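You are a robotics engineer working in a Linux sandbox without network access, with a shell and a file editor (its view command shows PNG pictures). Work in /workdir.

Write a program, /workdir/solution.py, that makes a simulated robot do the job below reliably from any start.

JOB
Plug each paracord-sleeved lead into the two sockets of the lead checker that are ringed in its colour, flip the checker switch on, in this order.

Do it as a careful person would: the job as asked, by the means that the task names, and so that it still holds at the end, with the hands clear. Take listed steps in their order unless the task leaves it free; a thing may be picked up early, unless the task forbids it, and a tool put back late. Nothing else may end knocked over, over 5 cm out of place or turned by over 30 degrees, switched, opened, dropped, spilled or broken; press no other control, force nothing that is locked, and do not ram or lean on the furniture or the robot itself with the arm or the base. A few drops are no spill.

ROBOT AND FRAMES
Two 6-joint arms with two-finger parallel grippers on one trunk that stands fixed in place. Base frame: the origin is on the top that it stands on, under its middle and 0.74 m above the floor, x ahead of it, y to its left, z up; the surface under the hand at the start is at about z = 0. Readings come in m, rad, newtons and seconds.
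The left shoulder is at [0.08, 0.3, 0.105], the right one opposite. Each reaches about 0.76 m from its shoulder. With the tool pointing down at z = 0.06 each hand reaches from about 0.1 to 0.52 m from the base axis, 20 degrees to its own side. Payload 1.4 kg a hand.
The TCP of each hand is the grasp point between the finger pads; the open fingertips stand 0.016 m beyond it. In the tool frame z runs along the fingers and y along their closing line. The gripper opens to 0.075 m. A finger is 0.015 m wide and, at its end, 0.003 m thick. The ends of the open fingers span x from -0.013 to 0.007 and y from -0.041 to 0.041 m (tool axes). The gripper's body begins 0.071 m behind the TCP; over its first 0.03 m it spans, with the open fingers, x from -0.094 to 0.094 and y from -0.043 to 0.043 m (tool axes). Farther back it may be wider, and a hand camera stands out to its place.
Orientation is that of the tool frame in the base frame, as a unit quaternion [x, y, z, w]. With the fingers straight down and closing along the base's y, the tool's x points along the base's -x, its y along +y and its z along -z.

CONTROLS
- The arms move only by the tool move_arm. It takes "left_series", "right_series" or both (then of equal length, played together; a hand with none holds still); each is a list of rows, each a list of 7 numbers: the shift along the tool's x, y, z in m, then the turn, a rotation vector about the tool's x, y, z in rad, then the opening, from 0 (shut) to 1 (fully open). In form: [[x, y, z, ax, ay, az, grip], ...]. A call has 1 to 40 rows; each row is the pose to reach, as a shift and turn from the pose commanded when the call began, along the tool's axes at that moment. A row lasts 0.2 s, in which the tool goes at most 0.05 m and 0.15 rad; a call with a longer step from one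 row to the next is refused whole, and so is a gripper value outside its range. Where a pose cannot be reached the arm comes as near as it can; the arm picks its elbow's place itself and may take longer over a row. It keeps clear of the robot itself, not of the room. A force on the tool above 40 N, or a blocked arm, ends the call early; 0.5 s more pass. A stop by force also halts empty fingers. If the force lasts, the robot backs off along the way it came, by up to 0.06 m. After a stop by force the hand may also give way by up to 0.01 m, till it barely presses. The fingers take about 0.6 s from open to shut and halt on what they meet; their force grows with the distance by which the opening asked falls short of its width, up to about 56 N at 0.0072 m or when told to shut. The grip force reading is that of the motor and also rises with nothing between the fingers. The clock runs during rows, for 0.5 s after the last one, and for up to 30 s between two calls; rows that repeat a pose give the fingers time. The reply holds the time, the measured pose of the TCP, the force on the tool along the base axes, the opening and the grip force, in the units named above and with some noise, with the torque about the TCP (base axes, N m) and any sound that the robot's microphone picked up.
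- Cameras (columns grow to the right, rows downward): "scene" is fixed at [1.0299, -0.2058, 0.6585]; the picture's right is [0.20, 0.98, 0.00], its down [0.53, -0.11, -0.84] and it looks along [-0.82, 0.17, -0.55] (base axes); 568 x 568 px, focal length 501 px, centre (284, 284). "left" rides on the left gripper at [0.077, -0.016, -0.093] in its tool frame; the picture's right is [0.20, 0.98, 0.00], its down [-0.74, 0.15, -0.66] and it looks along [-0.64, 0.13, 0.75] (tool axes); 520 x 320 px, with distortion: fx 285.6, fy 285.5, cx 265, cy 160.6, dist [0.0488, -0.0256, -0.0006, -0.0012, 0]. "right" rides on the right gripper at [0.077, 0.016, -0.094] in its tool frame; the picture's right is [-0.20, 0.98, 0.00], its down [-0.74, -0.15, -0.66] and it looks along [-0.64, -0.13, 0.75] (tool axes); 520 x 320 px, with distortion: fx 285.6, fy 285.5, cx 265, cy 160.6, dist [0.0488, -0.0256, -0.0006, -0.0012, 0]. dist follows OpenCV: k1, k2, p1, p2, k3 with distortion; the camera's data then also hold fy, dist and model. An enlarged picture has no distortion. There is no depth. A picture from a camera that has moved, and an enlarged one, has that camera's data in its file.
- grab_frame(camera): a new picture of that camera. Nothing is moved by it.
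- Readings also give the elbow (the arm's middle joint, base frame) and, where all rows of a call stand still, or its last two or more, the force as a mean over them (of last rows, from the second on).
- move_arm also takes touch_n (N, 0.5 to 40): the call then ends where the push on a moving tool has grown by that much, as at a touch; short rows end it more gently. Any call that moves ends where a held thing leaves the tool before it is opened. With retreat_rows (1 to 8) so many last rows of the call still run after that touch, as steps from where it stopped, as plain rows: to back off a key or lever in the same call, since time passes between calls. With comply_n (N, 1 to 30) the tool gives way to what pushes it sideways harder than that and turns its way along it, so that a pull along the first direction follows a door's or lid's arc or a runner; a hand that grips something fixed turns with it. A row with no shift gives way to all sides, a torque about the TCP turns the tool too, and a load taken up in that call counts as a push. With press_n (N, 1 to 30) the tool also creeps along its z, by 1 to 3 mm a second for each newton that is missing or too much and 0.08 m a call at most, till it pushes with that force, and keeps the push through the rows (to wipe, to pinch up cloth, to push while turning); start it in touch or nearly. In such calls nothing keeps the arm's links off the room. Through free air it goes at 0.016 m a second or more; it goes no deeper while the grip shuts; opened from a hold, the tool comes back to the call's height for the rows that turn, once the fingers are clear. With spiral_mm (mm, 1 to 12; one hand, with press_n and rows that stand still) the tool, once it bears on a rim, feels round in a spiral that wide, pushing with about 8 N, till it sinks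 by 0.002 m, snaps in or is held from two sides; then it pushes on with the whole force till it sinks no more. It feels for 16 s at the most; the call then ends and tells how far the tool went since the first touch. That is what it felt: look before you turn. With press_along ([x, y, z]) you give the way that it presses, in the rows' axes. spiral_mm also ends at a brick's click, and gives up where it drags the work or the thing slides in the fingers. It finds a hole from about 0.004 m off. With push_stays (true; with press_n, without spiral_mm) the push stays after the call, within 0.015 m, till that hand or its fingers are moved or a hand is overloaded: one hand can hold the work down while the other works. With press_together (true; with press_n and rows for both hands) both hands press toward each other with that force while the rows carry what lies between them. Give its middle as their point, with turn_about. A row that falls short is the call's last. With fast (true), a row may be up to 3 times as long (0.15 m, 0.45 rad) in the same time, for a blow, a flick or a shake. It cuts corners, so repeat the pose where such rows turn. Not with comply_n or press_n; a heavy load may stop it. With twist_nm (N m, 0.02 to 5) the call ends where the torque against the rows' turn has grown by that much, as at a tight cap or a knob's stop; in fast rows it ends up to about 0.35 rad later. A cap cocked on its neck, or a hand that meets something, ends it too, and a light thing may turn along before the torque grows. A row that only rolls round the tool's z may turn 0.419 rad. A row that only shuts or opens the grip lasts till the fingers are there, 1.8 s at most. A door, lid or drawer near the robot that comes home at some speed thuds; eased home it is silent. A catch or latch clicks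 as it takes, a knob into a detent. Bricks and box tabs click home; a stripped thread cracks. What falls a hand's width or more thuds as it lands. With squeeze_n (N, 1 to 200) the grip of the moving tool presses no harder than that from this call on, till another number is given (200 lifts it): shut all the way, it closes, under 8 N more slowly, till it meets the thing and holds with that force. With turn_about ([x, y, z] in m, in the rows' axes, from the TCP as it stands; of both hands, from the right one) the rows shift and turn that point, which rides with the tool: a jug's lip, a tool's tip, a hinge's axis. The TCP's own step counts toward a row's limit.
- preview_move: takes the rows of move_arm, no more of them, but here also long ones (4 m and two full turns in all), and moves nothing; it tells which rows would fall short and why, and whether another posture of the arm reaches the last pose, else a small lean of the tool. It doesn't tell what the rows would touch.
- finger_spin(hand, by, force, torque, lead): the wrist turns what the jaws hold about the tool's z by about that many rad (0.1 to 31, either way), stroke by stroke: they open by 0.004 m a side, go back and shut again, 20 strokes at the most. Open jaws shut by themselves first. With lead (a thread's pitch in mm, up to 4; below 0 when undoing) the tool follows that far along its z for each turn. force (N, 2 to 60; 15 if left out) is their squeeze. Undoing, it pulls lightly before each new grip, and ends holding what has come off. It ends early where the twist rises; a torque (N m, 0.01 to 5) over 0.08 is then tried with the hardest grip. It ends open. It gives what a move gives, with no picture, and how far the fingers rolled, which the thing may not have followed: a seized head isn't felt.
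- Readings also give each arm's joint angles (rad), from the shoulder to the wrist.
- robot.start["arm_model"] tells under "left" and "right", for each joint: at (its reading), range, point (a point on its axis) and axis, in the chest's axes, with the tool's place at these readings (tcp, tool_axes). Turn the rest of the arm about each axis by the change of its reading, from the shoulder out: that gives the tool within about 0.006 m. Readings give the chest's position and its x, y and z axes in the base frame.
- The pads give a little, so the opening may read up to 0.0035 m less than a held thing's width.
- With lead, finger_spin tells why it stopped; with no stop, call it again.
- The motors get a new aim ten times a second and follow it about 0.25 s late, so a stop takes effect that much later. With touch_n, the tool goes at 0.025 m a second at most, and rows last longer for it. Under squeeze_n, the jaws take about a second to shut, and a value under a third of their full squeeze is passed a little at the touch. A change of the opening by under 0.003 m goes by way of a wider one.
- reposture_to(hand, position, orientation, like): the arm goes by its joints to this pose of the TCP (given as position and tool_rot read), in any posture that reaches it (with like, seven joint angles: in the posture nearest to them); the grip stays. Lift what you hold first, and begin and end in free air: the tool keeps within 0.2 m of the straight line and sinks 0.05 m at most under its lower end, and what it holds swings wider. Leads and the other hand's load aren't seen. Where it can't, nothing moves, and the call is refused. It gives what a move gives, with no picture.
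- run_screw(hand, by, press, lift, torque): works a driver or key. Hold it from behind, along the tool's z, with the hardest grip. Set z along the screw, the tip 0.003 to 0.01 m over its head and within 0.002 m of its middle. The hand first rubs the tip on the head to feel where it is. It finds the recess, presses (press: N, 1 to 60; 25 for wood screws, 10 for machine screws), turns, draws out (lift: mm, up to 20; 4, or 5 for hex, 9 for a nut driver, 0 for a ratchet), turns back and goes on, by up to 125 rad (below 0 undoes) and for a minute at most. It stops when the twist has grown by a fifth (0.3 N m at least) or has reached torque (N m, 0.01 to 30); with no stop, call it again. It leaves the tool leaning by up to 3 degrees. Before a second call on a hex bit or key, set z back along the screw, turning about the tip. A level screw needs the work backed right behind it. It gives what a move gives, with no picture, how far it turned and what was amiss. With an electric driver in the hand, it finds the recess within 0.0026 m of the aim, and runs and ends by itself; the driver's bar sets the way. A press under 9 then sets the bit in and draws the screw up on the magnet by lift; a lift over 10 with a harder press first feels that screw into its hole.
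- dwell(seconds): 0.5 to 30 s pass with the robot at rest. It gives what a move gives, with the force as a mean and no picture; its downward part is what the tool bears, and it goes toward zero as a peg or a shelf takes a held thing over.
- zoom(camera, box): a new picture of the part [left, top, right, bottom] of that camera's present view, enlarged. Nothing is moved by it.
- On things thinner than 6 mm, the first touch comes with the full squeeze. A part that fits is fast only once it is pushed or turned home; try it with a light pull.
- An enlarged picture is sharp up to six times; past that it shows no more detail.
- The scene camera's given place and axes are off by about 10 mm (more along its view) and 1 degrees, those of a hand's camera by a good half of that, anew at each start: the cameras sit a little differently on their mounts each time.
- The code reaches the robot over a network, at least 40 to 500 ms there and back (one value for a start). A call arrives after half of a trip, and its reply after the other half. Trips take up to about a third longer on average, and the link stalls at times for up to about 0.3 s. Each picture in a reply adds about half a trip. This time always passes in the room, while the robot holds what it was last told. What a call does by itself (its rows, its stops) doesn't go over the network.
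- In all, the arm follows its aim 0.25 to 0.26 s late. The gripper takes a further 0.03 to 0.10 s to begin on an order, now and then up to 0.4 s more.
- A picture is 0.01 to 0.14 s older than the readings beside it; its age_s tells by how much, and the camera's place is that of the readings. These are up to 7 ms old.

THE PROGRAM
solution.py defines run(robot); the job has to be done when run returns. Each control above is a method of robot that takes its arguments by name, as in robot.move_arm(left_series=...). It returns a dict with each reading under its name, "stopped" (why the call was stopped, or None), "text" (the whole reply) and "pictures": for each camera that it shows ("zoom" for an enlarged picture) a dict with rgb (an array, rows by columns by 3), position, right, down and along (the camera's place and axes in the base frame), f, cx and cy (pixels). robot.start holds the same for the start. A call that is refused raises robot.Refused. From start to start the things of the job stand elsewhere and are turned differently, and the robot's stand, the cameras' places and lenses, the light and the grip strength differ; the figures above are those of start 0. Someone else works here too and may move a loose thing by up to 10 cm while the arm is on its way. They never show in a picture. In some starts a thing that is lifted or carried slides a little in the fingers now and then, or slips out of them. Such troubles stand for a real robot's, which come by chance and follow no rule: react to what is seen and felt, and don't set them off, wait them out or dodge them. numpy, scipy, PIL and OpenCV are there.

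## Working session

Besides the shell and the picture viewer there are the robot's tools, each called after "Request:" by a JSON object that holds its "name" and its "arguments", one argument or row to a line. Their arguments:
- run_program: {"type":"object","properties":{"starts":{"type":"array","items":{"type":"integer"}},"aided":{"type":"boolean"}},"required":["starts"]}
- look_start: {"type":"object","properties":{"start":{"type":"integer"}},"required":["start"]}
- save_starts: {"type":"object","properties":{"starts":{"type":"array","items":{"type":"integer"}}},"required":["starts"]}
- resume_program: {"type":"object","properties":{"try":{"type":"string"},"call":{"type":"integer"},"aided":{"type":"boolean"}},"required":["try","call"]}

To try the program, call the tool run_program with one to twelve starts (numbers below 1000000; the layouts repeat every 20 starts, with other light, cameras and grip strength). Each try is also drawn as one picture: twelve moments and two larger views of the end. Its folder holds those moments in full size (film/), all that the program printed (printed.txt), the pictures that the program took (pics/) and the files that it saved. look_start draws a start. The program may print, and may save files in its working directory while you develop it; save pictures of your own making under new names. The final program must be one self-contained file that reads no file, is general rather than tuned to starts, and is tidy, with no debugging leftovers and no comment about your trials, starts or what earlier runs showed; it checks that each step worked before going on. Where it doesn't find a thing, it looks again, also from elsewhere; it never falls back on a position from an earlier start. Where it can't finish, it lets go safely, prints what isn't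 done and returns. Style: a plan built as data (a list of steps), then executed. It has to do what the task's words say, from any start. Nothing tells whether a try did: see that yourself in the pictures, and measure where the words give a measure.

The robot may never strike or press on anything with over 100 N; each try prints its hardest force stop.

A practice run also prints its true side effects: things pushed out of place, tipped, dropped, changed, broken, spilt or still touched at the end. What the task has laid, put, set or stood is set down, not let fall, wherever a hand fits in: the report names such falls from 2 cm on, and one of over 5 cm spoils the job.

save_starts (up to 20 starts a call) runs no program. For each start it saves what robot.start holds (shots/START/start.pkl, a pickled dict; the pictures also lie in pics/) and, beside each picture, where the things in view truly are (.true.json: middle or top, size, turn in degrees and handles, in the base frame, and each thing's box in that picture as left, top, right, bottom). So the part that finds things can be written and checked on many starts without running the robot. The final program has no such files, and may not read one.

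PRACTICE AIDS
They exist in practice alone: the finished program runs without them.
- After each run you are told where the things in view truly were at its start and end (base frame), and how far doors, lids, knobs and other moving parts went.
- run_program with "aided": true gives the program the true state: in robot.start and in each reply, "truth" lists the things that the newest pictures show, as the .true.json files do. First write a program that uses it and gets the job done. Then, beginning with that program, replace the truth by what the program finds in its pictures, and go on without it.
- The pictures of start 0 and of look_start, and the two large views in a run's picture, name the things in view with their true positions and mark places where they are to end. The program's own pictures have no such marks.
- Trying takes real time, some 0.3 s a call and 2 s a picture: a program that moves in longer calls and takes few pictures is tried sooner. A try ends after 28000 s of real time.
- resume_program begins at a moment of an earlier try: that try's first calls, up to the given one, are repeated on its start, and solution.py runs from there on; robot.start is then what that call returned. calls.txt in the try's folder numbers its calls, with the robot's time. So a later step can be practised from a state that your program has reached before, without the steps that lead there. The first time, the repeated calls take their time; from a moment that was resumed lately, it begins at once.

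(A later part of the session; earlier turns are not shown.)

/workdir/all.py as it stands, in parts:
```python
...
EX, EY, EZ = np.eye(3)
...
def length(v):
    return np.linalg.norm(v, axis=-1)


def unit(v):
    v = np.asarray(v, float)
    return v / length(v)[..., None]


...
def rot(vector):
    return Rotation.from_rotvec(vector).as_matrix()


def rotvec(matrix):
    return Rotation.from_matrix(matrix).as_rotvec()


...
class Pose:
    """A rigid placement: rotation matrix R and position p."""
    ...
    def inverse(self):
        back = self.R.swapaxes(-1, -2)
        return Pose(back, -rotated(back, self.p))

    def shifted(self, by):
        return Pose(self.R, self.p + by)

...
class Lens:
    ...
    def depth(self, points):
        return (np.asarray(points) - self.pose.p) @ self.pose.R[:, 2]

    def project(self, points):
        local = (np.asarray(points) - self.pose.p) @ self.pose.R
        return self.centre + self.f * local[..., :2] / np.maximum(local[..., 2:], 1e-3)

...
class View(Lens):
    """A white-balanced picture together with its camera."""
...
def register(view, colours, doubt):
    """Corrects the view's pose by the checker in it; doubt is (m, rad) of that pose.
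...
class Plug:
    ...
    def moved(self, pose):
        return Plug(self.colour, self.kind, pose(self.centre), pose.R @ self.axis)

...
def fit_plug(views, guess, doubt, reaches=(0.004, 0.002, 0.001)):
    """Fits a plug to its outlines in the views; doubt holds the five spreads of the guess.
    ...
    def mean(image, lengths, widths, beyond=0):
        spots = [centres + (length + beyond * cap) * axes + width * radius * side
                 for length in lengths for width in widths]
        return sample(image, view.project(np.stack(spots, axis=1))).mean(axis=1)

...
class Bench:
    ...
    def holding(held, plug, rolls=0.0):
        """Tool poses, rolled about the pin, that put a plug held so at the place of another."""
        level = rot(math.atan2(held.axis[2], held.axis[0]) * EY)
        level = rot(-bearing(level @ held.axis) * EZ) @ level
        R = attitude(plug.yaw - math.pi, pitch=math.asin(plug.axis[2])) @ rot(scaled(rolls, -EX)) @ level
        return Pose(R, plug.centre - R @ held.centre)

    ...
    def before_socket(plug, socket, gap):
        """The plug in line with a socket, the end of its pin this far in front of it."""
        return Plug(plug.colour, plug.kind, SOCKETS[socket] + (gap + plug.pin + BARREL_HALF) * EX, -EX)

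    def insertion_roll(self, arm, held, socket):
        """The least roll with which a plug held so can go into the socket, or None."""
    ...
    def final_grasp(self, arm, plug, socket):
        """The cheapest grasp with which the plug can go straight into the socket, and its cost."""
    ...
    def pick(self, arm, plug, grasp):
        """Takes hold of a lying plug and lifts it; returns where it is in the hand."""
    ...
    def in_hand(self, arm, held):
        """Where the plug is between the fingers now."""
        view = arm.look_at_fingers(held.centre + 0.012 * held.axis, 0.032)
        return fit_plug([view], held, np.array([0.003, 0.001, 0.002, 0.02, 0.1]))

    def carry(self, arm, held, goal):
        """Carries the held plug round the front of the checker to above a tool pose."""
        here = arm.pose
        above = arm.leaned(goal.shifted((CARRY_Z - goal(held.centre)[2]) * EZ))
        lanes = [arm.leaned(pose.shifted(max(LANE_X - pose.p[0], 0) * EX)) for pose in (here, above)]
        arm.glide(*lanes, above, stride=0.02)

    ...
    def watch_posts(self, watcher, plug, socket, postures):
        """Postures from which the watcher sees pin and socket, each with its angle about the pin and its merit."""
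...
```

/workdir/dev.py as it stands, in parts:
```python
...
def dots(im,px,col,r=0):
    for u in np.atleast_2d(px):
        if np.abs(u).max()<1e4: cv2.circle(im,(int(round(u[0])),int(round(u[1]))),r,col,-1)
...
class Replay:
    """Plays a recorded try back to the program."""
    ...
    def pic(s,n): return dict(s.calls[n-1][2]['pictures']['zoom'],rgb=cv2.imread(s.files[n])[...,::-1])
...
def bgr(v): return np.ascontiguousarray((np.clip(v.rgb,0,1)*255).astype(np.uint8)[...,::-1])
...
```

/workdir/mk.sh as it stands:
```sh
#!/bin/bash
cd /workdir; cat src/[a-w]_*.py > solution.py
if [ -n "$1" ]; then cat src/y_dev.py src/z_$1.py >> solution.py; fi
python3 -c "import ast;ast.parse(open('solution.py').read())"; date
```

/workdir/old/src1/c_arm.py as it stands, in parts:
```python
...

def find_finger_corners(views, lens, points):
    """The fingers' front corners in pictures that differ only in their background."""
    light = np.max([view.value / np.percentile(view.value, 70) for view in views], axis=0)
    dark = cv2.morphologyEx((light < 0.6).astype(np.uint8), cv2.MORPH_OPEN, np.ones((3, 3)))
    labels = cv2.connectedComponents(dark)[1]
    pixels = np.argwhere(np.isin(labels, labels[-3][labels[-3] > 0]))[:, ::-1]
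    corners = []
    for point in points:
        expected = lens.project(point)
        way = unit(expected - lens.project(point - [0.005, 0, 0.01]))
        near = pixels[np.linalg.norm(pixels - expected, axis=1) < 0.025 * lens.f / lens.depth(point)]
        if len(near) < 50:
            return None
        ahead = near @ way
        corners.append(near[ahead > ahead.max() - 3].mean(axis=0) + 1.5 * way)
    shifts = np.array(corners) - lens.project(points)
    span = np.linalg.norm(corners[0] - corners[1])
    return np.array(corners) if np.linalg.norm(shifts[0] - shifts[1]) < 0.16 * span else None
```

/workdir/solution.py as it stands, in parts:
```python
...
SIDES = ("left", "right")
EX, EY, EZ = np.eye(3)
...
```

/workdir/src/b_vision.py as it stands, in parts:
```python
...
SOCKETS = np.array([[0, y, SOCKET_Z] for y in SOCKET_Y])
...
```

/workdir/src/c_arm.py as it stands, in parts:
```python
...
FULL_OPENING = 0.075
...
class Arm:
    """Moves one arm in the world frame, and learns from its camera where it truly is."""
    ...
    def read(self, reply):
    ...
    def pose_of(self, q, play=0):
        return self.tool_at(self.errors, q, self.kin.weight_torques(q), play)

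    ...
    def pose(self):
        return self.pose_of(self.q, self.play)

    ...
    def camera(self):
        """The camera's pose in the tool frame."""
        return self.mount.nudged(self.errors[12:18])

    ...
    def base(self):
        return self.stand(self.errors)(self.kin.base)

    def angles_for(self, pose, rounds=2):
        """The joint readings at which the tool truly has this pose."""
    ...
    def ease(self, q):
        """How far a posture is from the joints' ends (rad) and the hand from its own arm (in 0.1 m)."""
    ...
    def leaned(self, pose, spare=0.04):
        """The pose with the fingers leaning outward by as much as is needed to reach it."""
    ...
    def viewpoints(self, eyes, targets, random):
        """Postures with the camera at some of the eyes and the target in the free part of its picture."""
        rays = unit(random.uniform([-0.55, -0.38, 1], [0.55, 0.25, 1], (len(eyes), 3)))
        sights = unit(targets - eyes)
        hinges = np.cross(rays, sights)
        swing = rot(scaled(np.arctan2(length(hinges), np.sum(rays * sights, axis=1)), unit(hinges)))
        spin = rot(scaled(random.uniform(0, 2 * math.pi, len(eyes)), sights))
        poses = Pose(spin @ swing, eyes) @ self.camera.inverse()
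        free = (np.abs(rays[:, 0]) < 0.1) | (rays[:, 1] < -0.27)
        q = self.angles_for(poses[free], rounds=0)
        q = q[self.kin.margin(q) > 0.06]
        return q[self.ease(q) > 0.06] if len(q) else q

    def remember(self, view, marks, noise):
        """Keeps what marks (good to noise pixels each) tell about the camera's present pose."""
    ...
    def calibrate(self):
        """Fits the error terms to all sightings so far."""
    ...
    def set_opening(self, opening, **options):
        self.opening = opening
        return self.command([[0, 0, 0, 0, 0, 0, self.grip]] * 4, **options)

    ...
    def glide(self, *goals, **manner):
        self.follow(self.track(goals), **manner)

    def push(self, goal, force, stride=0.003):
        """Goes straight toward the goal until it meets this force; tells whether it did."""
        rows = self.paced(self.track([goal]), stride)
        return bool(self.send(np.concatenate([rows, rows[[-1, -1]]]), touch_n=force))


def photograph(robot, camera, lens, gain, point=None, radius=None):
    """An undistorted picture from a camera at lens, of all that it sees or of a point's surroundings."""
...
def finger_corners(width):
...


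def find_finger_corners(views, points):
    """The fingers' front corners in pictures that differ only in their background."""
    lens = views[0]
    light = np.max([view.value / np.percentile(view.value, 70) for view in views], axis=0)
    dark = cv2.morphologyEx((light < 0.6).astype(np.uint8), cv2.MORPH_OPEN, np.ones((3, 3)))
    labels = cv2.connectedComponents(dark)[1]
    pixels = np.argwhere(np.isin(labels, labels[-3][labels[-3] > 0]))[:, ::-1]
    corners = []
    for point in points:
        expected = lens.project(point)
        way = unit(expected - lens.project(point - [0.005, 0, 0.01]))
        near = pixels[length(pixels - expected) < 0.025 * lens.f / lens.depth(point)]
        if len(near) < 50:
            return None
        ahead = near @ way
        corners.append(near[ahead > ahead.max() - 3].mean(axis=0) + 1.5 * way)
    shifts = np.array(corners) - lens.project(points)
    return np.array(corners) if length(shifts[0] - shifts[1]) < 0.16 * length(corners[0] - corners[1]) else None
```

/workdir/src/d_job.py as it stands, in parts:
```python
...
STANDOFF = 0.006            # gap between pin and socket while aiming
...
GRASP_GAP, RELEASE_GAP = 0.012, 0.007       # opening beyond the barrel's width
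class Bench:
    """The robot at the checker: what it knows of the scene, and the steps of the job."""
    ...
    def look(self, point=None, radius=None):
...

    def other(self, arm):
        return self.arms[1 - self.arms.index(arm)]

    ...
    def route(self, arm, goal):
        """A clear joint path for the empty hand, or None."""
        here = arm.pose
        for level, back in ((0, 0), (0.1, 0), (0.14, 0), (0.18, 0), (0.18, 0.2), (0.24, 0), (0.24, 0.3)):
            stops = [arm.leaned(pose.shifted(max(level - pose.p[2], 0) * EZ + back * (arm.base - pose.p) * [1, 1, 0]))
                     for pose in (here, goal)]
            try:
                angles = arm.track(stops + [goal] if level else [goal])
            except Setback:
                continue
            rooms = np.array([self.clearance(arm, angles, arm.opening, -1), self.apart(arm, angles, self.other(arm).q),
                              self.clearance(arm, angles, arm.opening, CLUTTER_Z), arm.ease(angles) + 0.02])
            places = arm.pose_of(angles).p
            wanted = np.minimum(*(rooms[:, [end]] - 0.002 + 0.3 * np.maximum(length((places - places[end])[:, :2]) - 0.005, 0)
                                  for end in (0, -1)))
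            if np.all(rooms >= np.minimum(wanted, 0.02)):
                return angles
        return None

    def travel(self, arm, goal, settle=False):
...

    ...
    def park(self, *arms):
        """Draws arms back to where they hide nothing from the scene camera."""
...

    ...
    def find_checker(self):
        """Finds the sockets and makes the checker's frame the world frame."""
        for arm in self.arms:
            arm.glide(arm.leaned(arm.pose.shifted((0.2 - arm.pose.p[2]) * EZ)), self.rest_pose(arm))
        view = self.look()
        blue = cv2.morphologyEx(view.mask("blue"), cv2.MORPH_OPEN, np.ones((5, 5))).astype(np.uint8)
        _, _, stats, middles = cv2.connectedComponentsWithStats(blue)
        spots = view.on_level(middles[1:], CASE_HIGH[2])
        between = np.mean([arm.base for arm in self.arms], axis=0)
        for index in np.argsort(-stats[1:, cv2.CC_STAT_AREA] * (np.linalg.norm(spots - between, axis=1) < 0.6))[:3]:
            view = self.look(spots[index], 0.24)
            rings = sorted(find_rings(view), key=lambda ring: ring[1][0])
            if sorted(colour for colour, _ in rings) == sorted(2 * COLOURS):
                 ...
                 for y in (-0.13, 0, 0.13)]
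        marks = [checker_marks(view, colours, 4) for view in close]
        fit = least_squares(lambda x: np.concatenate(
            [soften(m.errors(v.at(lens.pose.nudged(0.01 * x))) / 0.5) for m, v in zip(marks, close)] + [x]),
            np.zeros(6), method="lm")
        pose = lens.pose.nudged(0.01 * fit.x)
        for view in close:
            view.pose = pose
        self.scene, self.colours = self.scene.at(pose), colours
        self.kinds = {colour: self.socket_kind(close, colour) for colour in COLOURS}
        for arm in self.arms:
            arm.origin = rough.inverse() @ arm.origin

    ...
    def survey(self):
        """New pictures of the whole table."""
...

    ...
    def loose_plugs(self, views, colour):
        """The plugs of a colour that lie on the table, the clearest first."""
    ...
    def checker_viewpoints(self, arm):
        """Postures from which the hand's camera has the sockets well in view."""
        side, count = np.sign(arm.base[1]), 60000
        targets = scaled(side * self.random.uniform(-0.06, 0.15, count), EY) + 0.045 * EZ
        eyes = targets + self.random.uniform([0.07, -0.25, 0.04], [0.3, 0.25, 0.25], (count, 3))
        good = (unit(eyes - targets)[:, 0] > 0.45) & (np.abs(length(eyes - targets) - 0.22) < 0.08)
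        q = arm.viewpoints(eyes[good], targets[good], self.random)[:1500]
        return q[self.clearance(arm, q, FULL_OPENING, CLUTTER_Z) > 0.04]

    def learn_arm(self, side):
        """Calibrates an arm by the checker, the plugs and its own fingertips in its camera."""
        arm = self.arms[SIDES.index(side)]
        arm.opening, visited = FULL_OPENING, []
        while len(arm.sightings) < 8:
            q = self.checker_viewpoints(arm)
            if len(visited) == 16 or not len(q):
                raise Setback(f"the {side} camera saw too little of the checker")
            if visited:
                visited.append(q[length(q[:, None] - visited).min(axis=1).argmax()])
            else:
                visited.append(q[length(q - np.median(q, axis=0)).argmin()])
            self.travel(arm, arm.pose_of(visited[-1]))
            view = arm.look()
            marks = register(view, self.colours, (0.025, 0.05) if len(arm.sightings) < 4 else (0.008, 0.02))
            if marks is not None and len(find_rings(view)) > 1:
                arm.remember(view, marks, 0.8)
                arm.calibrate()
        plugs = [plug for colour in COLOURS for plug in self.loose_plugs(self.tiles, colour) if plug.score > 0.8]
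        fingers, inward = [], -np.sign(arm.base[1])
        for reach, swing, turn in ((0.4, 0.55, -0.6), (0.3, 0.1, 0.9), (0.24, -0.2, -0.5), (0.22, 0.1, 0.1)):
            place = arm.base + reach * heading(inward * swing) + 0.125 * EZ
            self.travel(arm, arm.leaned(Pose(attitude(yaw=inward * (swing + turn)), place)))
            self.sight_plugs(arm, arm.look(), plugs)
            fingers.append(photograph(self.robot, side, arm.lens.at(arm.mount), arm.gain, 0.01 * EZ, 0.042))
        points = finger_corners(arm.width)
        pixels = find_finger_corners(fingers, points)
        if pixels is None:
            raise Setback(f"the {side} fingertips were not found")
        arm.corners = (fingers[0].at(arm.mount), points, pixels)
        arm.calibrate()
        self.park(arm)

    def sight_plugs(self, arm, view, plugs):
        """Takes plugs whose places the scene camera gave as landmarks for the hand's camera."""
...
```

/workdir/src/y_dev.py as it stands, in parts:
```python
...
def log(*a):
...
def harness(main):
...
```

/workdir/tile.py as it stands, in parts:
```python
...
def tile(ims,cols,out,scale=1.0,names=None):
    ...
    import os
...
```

```bash
cd /workdir && python3 - <<'E'
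s=open('src/c_arm.py').read()
s=s.replace('''        rays = unit(random.uniform([-0.55, -0.38, 1], [0.55, 0.25, 1], (len(eyes), 3)))
''','''        above, between = random.uniform([[-0.55, -0.38, 1], [-0.1, -0.3, 1]], [[0.55, -0.28, 1], [0.1, 0.2, 1]],
                                        (len(eyes), 2, 3)).swapaxes(0, 1)
        rays = unit(np.where(random.random((len(eyes), 1)) < 0.5, above, between))
''').replace('''        free = (np.abs(rays[:, 0]) < 0.1) | (rays[:, 1] < -0.27)
''','').replace("poses[free]","poses")
open('src/c_arm.py','w').write(s)
s=open('src/d_job.py').read()
s=s.replace("np.sign(arm.base[1]), 60000","np.sign(arm.base[1]), 150000").replace("[:, 0] > 0.45","[:, 0] > 0.4")
open('src/d_job.py','w').write(s)
E
cat > src/z_exp2.py <<'E'
def show(tag,p): log(tag,'c',p.centre*1000,'ax',p.axis*1000,'tip',p.tip*1000,'score %.2f'%p.score,'call',REC.n)
def main(robot):
    b=Bench(robot);b.find_checker();b.survey()
    for s in SIDES: b.learn_arm(s)
    for a in b.arms: log(a.side,len(a.sightings),a.errors*1000)
    log('calls',robot.n)
    save(b,'learned')
    for colour,side,socket in (('yellow',0,6),('green',1,4)):
        arm=b.arms[side];w=b.other(arm)
        plug=b.loose_plugs(b.tiles,colour)[0];show('plug',plug)
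        grasp,cost=b.final_grasp(arm,plug,socket);log('grasp',grasp,cost)
        held=b.pick(arm,plug,grasp);show('held',held);log('width',arm.width)
        roll=b.insertion_roll(arm,held,socket);log('roll',roll)
        at=lambda g:b.holding(held,b.before_socket(held,socket,g),roll)
        b.carry(arm,held,at(STANDOFF));arm.glide(at(STANDOFF),stride=0.01,settle=True)
        held=b.in_hand(arm,held);show('held',held)
        q,an,m=b.watch_posts(w,b.before_socket(held,socket,STANDOFF),socket,[arm.q,arm.angles_for(at(-held.pin))])
        views=[]
        for want in (0.9,0.55,0.15):
            i=np.argmax(m-2*np.abs(an-want));b.travel(w,w.pose_of(q[i]))
            v=w.look();mk=register(v,b.colours,(0.004,0.01));log('post',an[i],m[i],None if mk is None else len(mk.points))
            if mk is not None: w.remember(v,mk,0.8);w.calibrate()
            v=w.look(SOCKETS[socket]+0.02*EX,0.04);mk=register(v,b.colours,(0.001,0.003));views.append(v)
            p=fit_plug([v],held.moved(arm.pose),np.array([.002,.002,.002,.01,.01]));show('one',p)
        show('model',held.moved(arm.pose))
        p=fit_plug(views,held.moved(arm.pose),np.array([.002,.002,.002,.01,.01]));show('all',p);log('socket',SOCKETS[socket]*1000)
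        held=p.moved(arm.pose.inverse())
        arm.glide(at(0.004),stride=0.005,settle=True)
        save(b,'aimed_'+colour,held=held,roll=roll,socket=socket,side=side)
        for k in range(3):
            hit=arm.push(at(-held.pin-0.004),10+8*k);show(f'pushed {hit} f {arm.force}',held.moved(arm.pose));log(robot.last['text'][-300:])
            w.look(SOCKETS[socket]+0.02*EX,0.04)
        arm.set_opening(2*held.radius+RELEASE_GAP)
        arm.glide(arm.leaned(arm.pose.shifted([0.004,0,0.04])),stride=0.01);b.filled.add(socket)
        w.look(SOCKETS[socket]+0.02*EX,0.04)
        b.park(w,arm);b.look()
run=harness(main)
E
cat >> src/y_dev.py <<'E'
def save(b,name,**extra):
    d={k:v for k,v in b.__dict__.items() if k not in('robot','arms','tiles')}
    arms=[{k:v for k,v in a.__dict__.items() if k not in('robot','kin')} for a in b.arms]
    def plain(o):
        if isinstance(o,(Pose,Lens,Plug)): return ('__obj__',type(o).__name__,plain(o.__dict__))
        if isinstance(o,dict): return {k:plain(v) for k,v in o.items()}
        if isinstance(o,(list,tuple)): return type(o)(plain(v) for v in o)
        return o
    _pickle.dump(plain((d,arms,extra,b.first_start if hasattr(b,'first_start') else dict(REC.start))),open(f'state_{name}.pkl','wb'));log('SAVED',name,'at call',REC.n)
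def load(robot,path):
    def build(o):
        if isinstance(o,tuple) and len(o)==3 and isinstance(o[0],str) and o[0]=='__obj__':
            x=object.__new__(globals()[o[1]]);x.__dict__.update(build(o[2]));return x
        if isinstance(o,dict): return {k:build(v) for k,v in o.items()}
        if isinstance(o,(list,tuple)): return type(o)(build(v) for v in o)
        return o
    d,arms,extra,first=build(_pickle.load(open(path,'rb')))
    now=robot.start;robot.start=first;b=Bench(robot);b.__dict__.update(d);b.first_start=first
    for a,x in zip(b.arms,arms): a.__dict__.update(x)
    return b,extra
E
./mk.sh exp2
```

```text
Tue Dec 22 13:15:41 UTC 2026
```

Request:
{"name": "run_program", "arguments": {
  "starts": [0,2],
  "aided": true
}}

```text
start 0: the program ran to its end; ended at 92 s after 44 calls; force stops 0; side effects: none; picture: runs/006_start0/film.png
truly, at the start (base frame, m): yellow lead middle [0.479, 0.184, 0.003]; yellow plug middle [0.356, 0.229, 0.008], turned 60.0 degrees; yellow plug middle [0.378, 0.267, 0.008], turned 60.0 degrees; teal lead middle [0.39, 0.31, 0.003]; teal plug middle [0.279, 0.257, 0.006], turned 106.0 degrees; teal plug middle [0.267, 0.299, 0.006], turned 106.0 degrees; red lead middle [0.339, -0.386, 0.003]; red plug middle [0.233, -0.463, 0.008], turned 117.0 degrees; red plug middle [0.213, -0.424, 0.008], turned 117.0 degrees; purple lead middle [0.496, -0.055, 0.003]; purple plug middle [0.52, -0.184, 0.008], turned -180.0 degrees; purple plug middle [0.476, -0.184, 0.008], turned -180.0 degrees; green lead middle [0.447, -0.231, 0.003]; green plug middle [0.323, -0.229, 0.006], turned 79.0 degrees; green plug middle [0.332, -0.186, 0.006], turned 79.0 degrees; checker switch middle [0.225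, -0.013, 0.079], slid to 0.0 (shut 0.0, open 0.018)
truly, at the end (base frame, m): yellow lead middle [0.479, 0.184, 0.003]; yellow plug middle [0.356, 0.229, 0.008], turned 60.0 degrees; yellow plug middle [0.378, 0.267, 0.008], turned 60.0 degrees; teal lead middle [0.39, 0.31, 0.003]; teal plug middle [0.279, 0.257, 0.006], turned 106.0 degrees; teal plug middle [0.267, 0.299, 0.006], turned 106.0 degrees; red lead middle [0.339, -0.386, 0.003]; red plug middle [0.233, -0.463, 0.008], turned 117.0 degrees; red plug middle [0.213, -0.424, 0.008], turned 117.0 degrees; purple lead middle [0.496, -0.055, 0.003]; purple plug middle [0.52, -0.184, 0.008], turned -180.0 degrees; purple plug middle [0.476, -0.184, 0.008], turned -180.0 degrees; green lead middle [0.447, -0.231, 0.003]; green plug middle [0.323, -0.229, 0.006], turned 79.0 degrees; green plug middle [0.332, -0.186, 0.006], turned 79.0 degrees; checker switch middle [0.225, -0.013, 0.079], slid to 0.0 (shut 0.0, open 0.018)
truly, parts that move: checker switch slides from 0 (shut) to 18 (open) mm: 0 at the start, 0 to 0 on the way, 0 at the end
CRASH

start 2: the program ran to its end; ended at 109 s after 49 calls; force stops 0; side effects: none; picture: runs/006_start2/film.png
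truly, at the start (base frame, m): yellow lead middle [0.371, 0.379, 0.006]; yellow plug middle [0.252, 0.322, 0.008], turned 108.0 degrees; yellow plug middle [0.242, 0.364, 0.008], turned 105.0 degrees; teal lead middle [0.452, 0.383, 0.003]; teal plug middle [0.334, 0.412, 0.006], turned 66.0 degrees; teal plug middle [0.35, 0.453, 0.006], turned 66.0 degrees; red lead middle [0.413, -0.247, 0.003]; red plug middle [0.315, -0.335, 0.008], turned 122.0 degrees; red plug middle [0.292, -0.298, 0.008], turned 122.0 degrees; purple lead middle [0.403, 0.137, 0.003]; purple plug middle [0.459, 0.019, 0.008], turned -164.0 degrees; purple plug middle [0.417, 0.007, 0.008], turned -164.0 degrees; green lead middle [0.525, -0.053, 0.003]; green plug middle [0.435, -0.137, 0.006], turned 123.0 degrees; green plug middle [0.411, -0.1, 0.006], turned 123.0 degrees; checker switch middle [0.275, 0.087, 0.079], slid to 0.0 (shut 0.0, open 0.018)
truly, at the end (base frame, m): yellow lead middle [0.371, 0.379, 0.006]; yellow plug middle [0.252, 0.322, 0.008], turned 108.0 degrees; yellow plug middle [0.242, 0.364, 0.008], turned 105.0 degrees; teal lead middle [0.452, 0.383, 0.003]; teal plug middle [0.334, 0.412, 0.006], turned 66.0 degrees; teal plug middle [0.35, 0.453, 0.006], turned 66.0 degrees; red lead middle [0.413, -0.247, 0.003]; red plug middle [0.315, -0.335, 0.008], turned 122.0 degrees; red plug middle [0.292, -0.298, 0.008], turned 122.0 degrees; purple lead middle [0.403, 0.137, 0.003]; purple plug middle [0.459, 0.019, 0.008], turned -164.0 degrees; purple plug middle [0.417, 0.007, 0.008], turned -164.0 degrees; green lead middle [0.525, -0.053, 0.003]; green plug middle [0.435, -0.137, 0.006], turned 123.0 degrees; green plug middle [0.411, -0.1, 0.006], turned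 123.0 degrees; checker switch middle [0.275, 0.087, 0.079], slid to 0.0 (shut 0.0, open 0.018)
truly, parts that move: checker switch slides from 0 (shut) to 18 (open) mm: 0 at the start, 0 to 0 on the way, 0 at the end
CRASH
```

```bash
cd /workdir && cat runs/006_start0/log.txt; cat runs/006_start2/log.txt
```

```text
Traceback (most recent call last):
  File "solution.py", line 1270, in run
    try: main(REC)
         ~~~~^^^^^
  File "solution.py", line 1297, in main
    for s in SIDES: b.learn_arm(s)
                    ~~~~~~~~~~~^^^
  File "solution.py", line 1102, in learn_arm
    raise Setback(f"the {side} fingertips were not found")
<run_path>.Setback: the left fingertips were not found

real 63.63785529136658 cpu 10.659188161
Traceback (most recent call last):
  File "solution.py", line 1270, in run
    try: main(REC)
         ~~~~^^^^^
  File "solution.py", line 1297, in main
    for s in SIDES: b.learn_arm(s)
                    ~~~~~~~~~~~^^^
  File "solution.py", line 1081, in learn_arm
    raise Setback(f"the {side} camera saw too little of the checker")
<run_path>.Setback: the left camera saw too little of the checker

real 70.02138805389404 cpu 6.874321064
```

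```bash
cd /workdir && python3 tile.py v/a.jpg 4 0.55 $(ls runs/006_start0/pics/*.png | tail -16);  python3 tile.py v/b.jpg 4 0.55 $(ls runs/006_start2/pics/*.png | tail -16)
```

```text
(no output)
```

View /workdir/v/a.jpg

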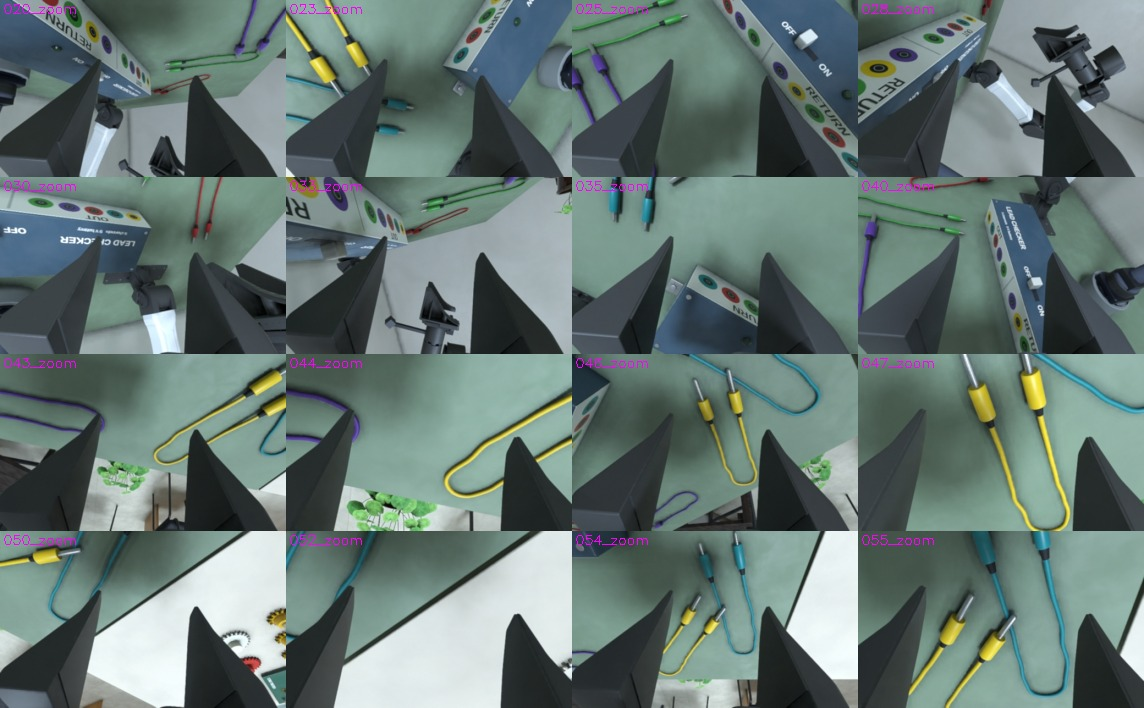

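View /workdir/v/b.jpg

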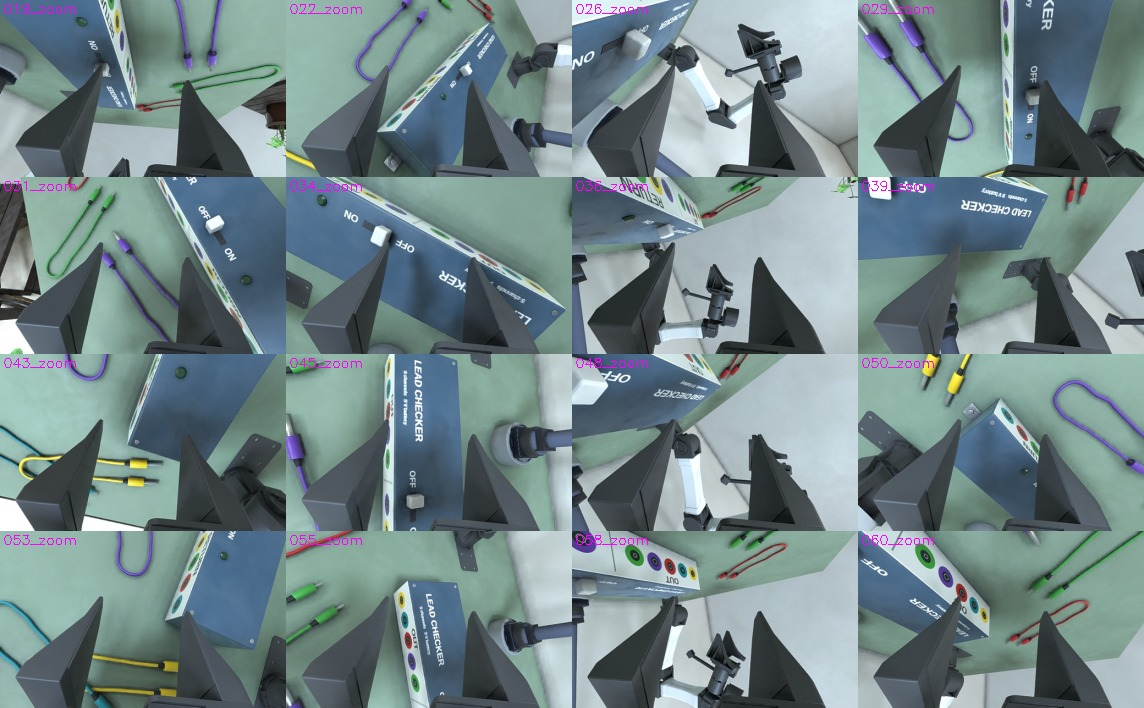

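```bash
cd /workdir && cat > t15.py <<'E'
from dev import *
import dev
r=Replay('006_start2');b=Bench(r);b.find_checker();print(b.arms[0].origin.inverse().p,rotvec(b.arms[0].origin.R))
b.survey()
try:b.learn_arm('left')
except Exception as e:print(repr(e))
a=b.arms[0];print(len(a.sightings),(a.errors*1000).round(1))
r=Replay('006_start0');b=Bench(r);b.find_checker();print(b.arms[0].origin.inverse().p,rotvec(b.arms[0].origin.R))
b.survey()
o=dev.find_finger_corners
def f(views,points):
    light = np.max([view.value / np.percentile(view.value, 70) for view in views], axis=0)
    im=bgr(views[1]);dots(im,views[0].project(points),(0,0,255),2)
    tile([im,(np.clip(light,0,1)*255).astype(np.uint8),((light<0.6)*255).astype(np.uint8)],2,'v/a.jpg');return o(views,points)
dev.find_finger_corners=f
try:b.learn_arm('left')
except Exception as e:print(repr(e))
a=b.arms[0];print(len(a.sightings),(a.errors*1000).round(1))
E
python3 t15.py
```

```text
[ 0.239   0.0559 -0.    ] [0.     0.     0.0149]
Setback('the left camera saw too little of the checker')
3 [-65.8  -6.1   0.8   0.4 -15.7  -3.4  -0.    5.7  -1.  -30.1 -34.3 -37.6   1.1  -4.  -10.    0.   -4.6  -3.1   0.5   0.6   7.2  12.5   1.8   1.8   0.5   1.8]
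[ 0.2544 -0.0354 -0.    ] [ 0.      0.     -0.0143]
Setback('the left fingertips were not found')
13 [ -6.7  -6.9  -1.5  -1.8 -29.7   6.6  -0.   13.7  -2.5 -29.5  37.1 -40.3  -2.8  -0.4   5.1   0.8  -3.9   5.4   0.5   0.7   9.3  11.3   1.8  -0.3   0.9  -0.2]
```

View /workdir/v/a.jpg

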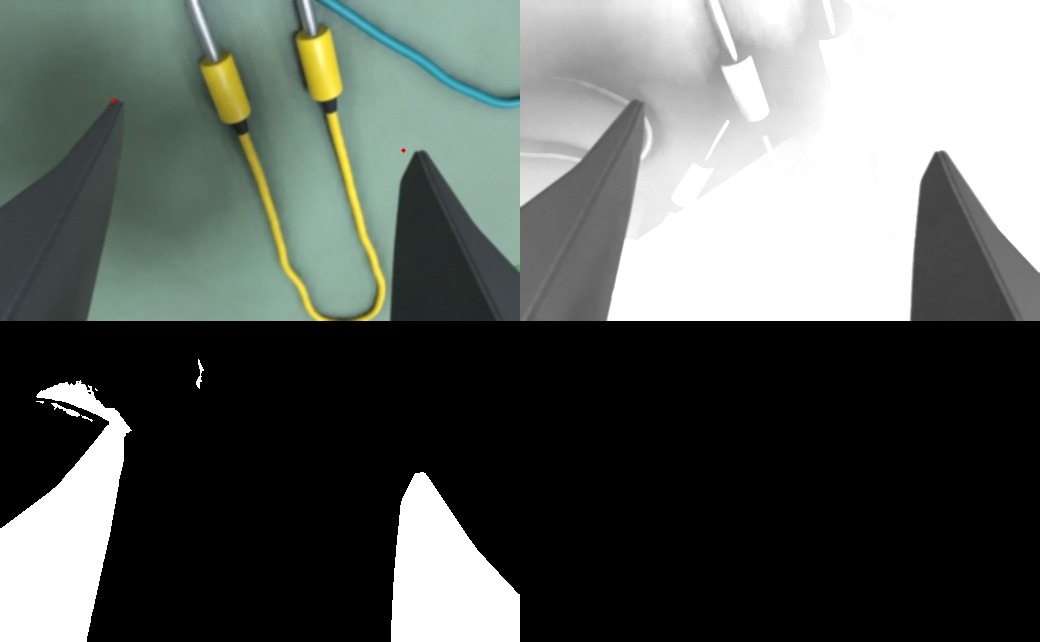

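```bash
cd /workdir && python3 - <<'E'
s=open('src/c_arm.py').read()
a=s.index('def find_finger_corners')
s=s[:a]+'''def find_finger_corners(views, lens, points):
    """The fingers' front corners in pictures that differ only in their background."""
    light = np.percentile([view.value / np.percentile(view.value, 70) for view in views], 70, axis=0)
    light = cv2.resize(light, None, fx=3, fy=3, interpolation=cv2.INTER_CUBIC)
    dark = cv2.morphologyEx((light < 0.62).astype(np.uint8), cv2.MORPH_OPEN, np.ones((5, 5)))
    labels = cv2.connectedComponents(dark)[1]
    pixels = (np.argwhere(np.isin(labels, labels[-9][labels[-9] > 0]))[:, ::-1] - 1) / 3
    corners = []
    for point in points:
        expected = lens.project(point)
        way = unit(expected - lens.project(point - [0.005, 0, 0.01]))
        near = pixels[length(pixels - expected) < 0.025 * lens.f / lens.depth(point)]
        if len(near) < 50:
            return None
        ahead = near @ way
        corners.append(near[ahead > ahead.max() - 2].mean(axis=0) + way)
    shifts = np.array(corners) - lens.project(points)
    return np.array(corners) if length(shifts[0] - shifts[1]) < 0.16 * length(corners[0] - corners[1]) else None
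'''
open('src/c_arm.py','w').write(s)
s=open('src/d_job.py').read()
s=s.replace('''        self.scene, self.colours = self.scene.at(pose), colours
''','''        turn = rot(rotvec(pose.R @ self.scene.pose.R.T) * EZ)
        for arm in self.arms:
            arm.origin = Pose(turn, (pose.p - turn @ self.scene.pose.p) * [1, 1, 0])
        self.scene, self.colours = self.scene.at(pose), colours
''').replace('''        for arm in self.arms:
            arm.origin = rough.inverse() @ arm.origin
''','')
s=s.replace("CLUTTER_Z) > 0.04]","CLUTTER_Z) > (0.04 if len(arm.sightings) > 1 else 0.07)]")
s=s.replace("arm.opening, visited = FULL_OPENING, []","arm.opening, visited, views = FULL_OPENING, [], []")
s=s.replace('''            if visited:
                visited.append(q[length(q[:, None] - visited).min(axis=1).argmax()])
            else:
                visited.append(q[length(q - np.median(q, axis=0)).argmin()])
''','''            novelty = length(q[:, None] - visited).min(axis=1) if visited else 0
            visited.append(q[np.argmax(novelty + 8 * arm.pose_of(q)(arm.camera.p)[:, 0])])
''')
s=s.replace('''            view = arm.look()
            marks = register''','''            view = arm.look()
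            views.append(view)
            marks = register''')
s=s.replace("fingers, inward = [], -np.sign(arm.base[1])","inward = -np.sign(arm.base[1])")
s=s.replace('''            self.sight_plugs(arm, arm.look(), plugs)
            fingers.append(photograph(self.robot, side, arm.lens.at(arm.mount), arm.gain, 0.01 * EZ, 0.042))
        points = finger_corners(arm.width)
        pixels = find_finger_corners(fingers, points)''','''            views.append(arm.look())
            self.sight_plugs(arm, views[-1], plugs)
        lens, points = views[0].at(arm.camera), finger_corners(arm.width)
        pixels = find_finger_corners(views, lens, points)''').replace("(fingers[0].at(arm.mount), points, pixels)","(lens, points, pixels)")
s=s.replace("            if np.all(rooms >= np.minimum(wanted, 0.02)):","            if np.all(rooms >= np.minimum(wanted, 0.02 if len(arm.sightings) > 1 else 0.05)):").replace("arm.ease(angles) + 0.02","arm.ease(angles) + 0.051")
open('src/d_job.py','w').write(s)
E
cat > t15.py <<'E'
from dev import *
ims=[]
for d in('006_start0','006_start2'):
    r=Replay(d);a=Arm(r,'left')
    views=[View(r.pic(i+1),a.gain) for i,c in enumerate(r.calls) if c[0]=='zoom' and c[1]['camera']=='left' and c[1]['box'][0]==0][:12]
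    lens=views[0].at(a.mount);p=finger_corners(.075);px=find_finger_corners(views,lens,p);print(px,lens.project(p))
    light = np.percentile([view.value / np.percentile(view.value, 70) for view in views], 70, axis=0)
    im=cv2.cvtColor((np.clip(light,0,1)*255).astype(np.uint8),8);dots(im,px,(0,0,255),1);ims+=[im,((light<.62)*255).astype(np.uint8)]
tile(ims,2,'v/a.jpg')
E
python3 t15.py; ./mk.sh exp2
```

```text
[[180.0395 107.5058]
 [356.1373 137.1185]] [[177.3922 107.5621]
 [346.2968 136.7506]]
[[183.8773 118.8004]
 [340.5856 145.7192]] [[179.4712 106.0115]
 [348.9881 135.7871]]
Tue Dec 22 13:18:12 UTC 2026
```

View /workdir/v/a.jpg

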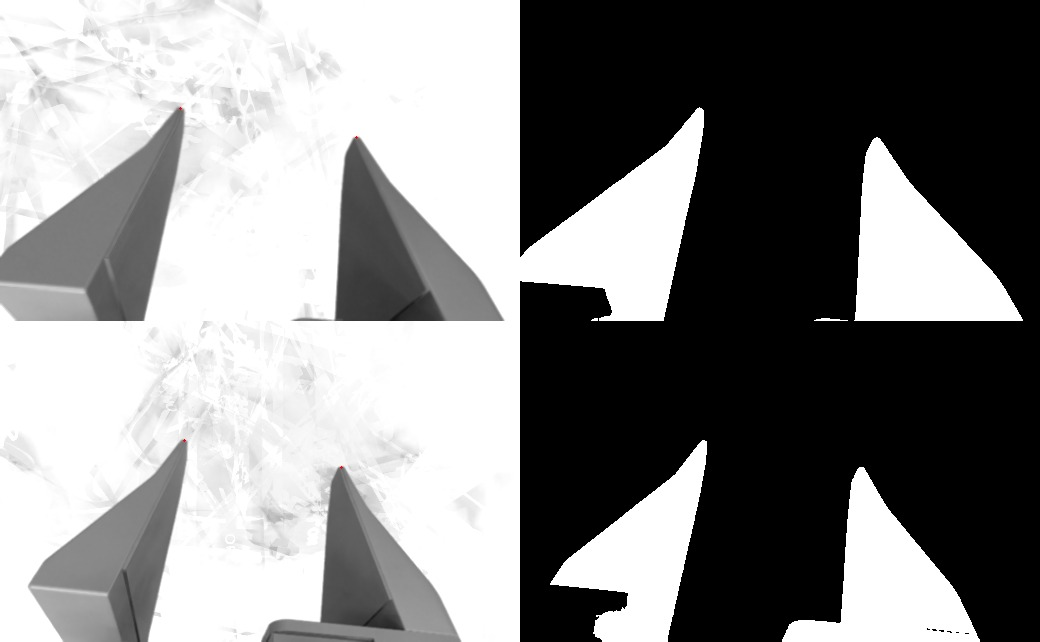

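```bash
cd /workdir && python3 - <<'E'
s=open('src/c_arm.py').read()
s=s.replace('''    labels = cv2.connectedComponents(dark)[1]
    pixels = (np.argwhere(np.isin(labels, labels[-9][labels[-9] > 0]))[:, ::-1] - 1) / 3
''','''    _, labels, stats, _ = cv2.connectedComponentsWithStats(dark)
    large = stats[:, cv2.CC_STAT_AREA] > 0.005 * dark.size
    pixels = (np.argwhere(large[labels] & (dark > 0))[:, ::-1] - 1) / 3
''')
open('src/c_arm.py','w').write(s)
E
./mk.sh exp2
```

```text
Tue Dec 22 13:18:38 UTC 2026
```

Request:
{"name": "run_program", "arguments": {
  "starts": [0,2],
  "aided": true
}}

```text
start 0: the program ran to its end; ended at 327 s after 135 calls; force stops 0; side effects: none; picture: runs/007_start0/film.png
truly, at the start (base frame, m): yellow lead middle [0.479, 0.184, 0.003]; yellow plug middle [0.356, 0.229, 0.008], turned 60.0 degrees; yellow plug middle [0.378, 0.267, 0.008], turned 60.0 degrees; teal lead middle [0.39, 0.31, 0.003]; teal plug middle [0.279, 0.257, 0.006], turned 106.0 degrees; teal plug middle [0.267, 0.299, 0.006], turned 106.0 degrees; red lead middle [0.339, -0.386, 0.003]; red plug middle [0.233, -0.463, 0.008], turned 117.0 degrees; red plug middle [0.213, -0.424, 0.008], turned 117.0 degrees; purple lead middle [0.496, -0.055, 0.003]; purple plug middle [0.52, -0.184, 0.008], turned -180.0 degrees; purple plug middle [0.476, -0.184, 0.008], turned -180.0 degrees; green lead middle [0.447, -0.231, 0.003]; green plug middle [0.323, -0.229, 0.006], turned 79.0 degrees; green plug middle [0.332, -0.186, 0.006], turned 79.0 degrees; checker switch middle [0.225, -0.013, 0.079], slid to 0.0 (shut 0.0, open 0.018)
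truly, at the end (base frame, m): yellow lead middle [0.401, 0.04, 0.01]; yellow plug middle [0.39, 0.177, 0.008], turned 5.0 degrees; yellow plug middle [0.266, 0.033, 0.034], turned 90.0 degrees; teal lead middle [0.39, 0.31, 0.003]; teal plug middle [0.279, 0.257, 0.006], turned 106.0 degrees; teal plug middle [0.267, 0.299, 0.006], turned 106.0 degrees; red lead middle [0.339, -0.386, 0.003]; red plug middle [0.233, -0.463, 0.008], turned 117.0 degrees; red plug middle [0.213, -0.424, 0.008], turned 117.0 degrees; purple lead middle [0.508, -0.038, 0.003]; purple plug middle [0.518, -0.178, 0.008], turned 177.0 degrees; purple plug middle [0.435, -0.146, 0.008], turned 160.0 degrees; green lead middle [0.405, -0.131, 0.007]; green plug middle [0.282, -0.071, 0.006], turned -105.0 degrees; green plug middle [0.293, -0.205, 0.006], turned -70.0 degrees; checker switch middle [0.225, -0.013, 0.079], slid to 0.0 (shut 0.0, open 0.018)
truly, parts that move: checker switch slides from 0 (shut) to 18 (open) mm: 0 at the start, 0 to 0 on the way, 0 at the end

start 2: the program ran to its end; ended at 273 s after 136 calls; force stops 0; side effects: none; picture: runs/007_start2/film.png
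truly, at the start (base frame, m): yellow lead middle [0.371, 0.379, 0.006]; yellow plug middle [0.252, 0.322, 0.008], turned 108.0 degrees; yellow plug middle [0.242, 0.364, 0.008], turned 105.0 degrees; teal lead middle [0.452, 0.383, 0.003]; teal plug middle [0.334, 0.412, 0.006], turned 66.0 degrees; teal plug middle [0.35, 0.453, 0.006], turned 66.0 degrees; red lead middle [0.413, -0.247, 0.003]; red plug middle [0.315, -0.335, 0.008], turned 122.0 degrees; red plug middle [0.292, -0.298, 0.008], turned 122.0 degrees; purple lead middle [0.403, 0.137, 0.003]; purple plug middle [0.459, 0.019, 0.008], turned -164.0 degrees; purple plug middle [0.417, 0.007, 0.008], turned -164.0 degrees; green lead middle [0.525, -0.053, 0.003]; green plug middle [0.435, -0.137, 0.006], turned 123.0 degrees; green plug middle [0.411, -0.1, 0.006], turned 123.0 degrees; checker switch middle [0.275, 0.087, 0.079], slid to 0.0 (shut 0.0, open 0.018)
truly, at the end (base frame, m): yellow lead middle [0.417, 0.264, 0.006]; yellow plug middle [0.332, 0.136, 0.008], turned 123.0 degrees; yellow plug middle [0.283, 0.363, 0.008], turned 58.0 degrees; teal lead middle [0.456, 0.317, 0.004]; teal plug middle [0.346, 0.37, 0.007], turned 51.0 degrees; teal plug middle [0.383, 0.422, 0.006], turned 43.0 degrees; red lead middle [0.413, -0.247, 0.003]; red plug middle [0.315, -0.335, 0.008], turned 122.0 degrees; red plug middle [0.292, -0.298, 0.008], turned 122.0 degrees; purple lead middle [0.403, 0.137, 0.003]; purple plug middle [0.459, 0.019, 0.008], turned -164.0 degrees; purple plug middle [0.417, 0.007, 0.008], turned -164.0 degrees; green lead middle [0.474, 0.008, 0.007]; green plug middle [0.432, -0.134, 0.006], turned 150.0 degrees; green plug middle [0.329, 0.031, 0.007], turned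 96.0 degrees; checker switch middle [0.275, 0.087, 0.079], slid to 0.0 (shut 0.0, open 0.018)
truly, parts that move: checker switch slides from 0 (shut) to 18 (open) mm: 0 at the start, 0 to 0 on the way, 0 at the end
```

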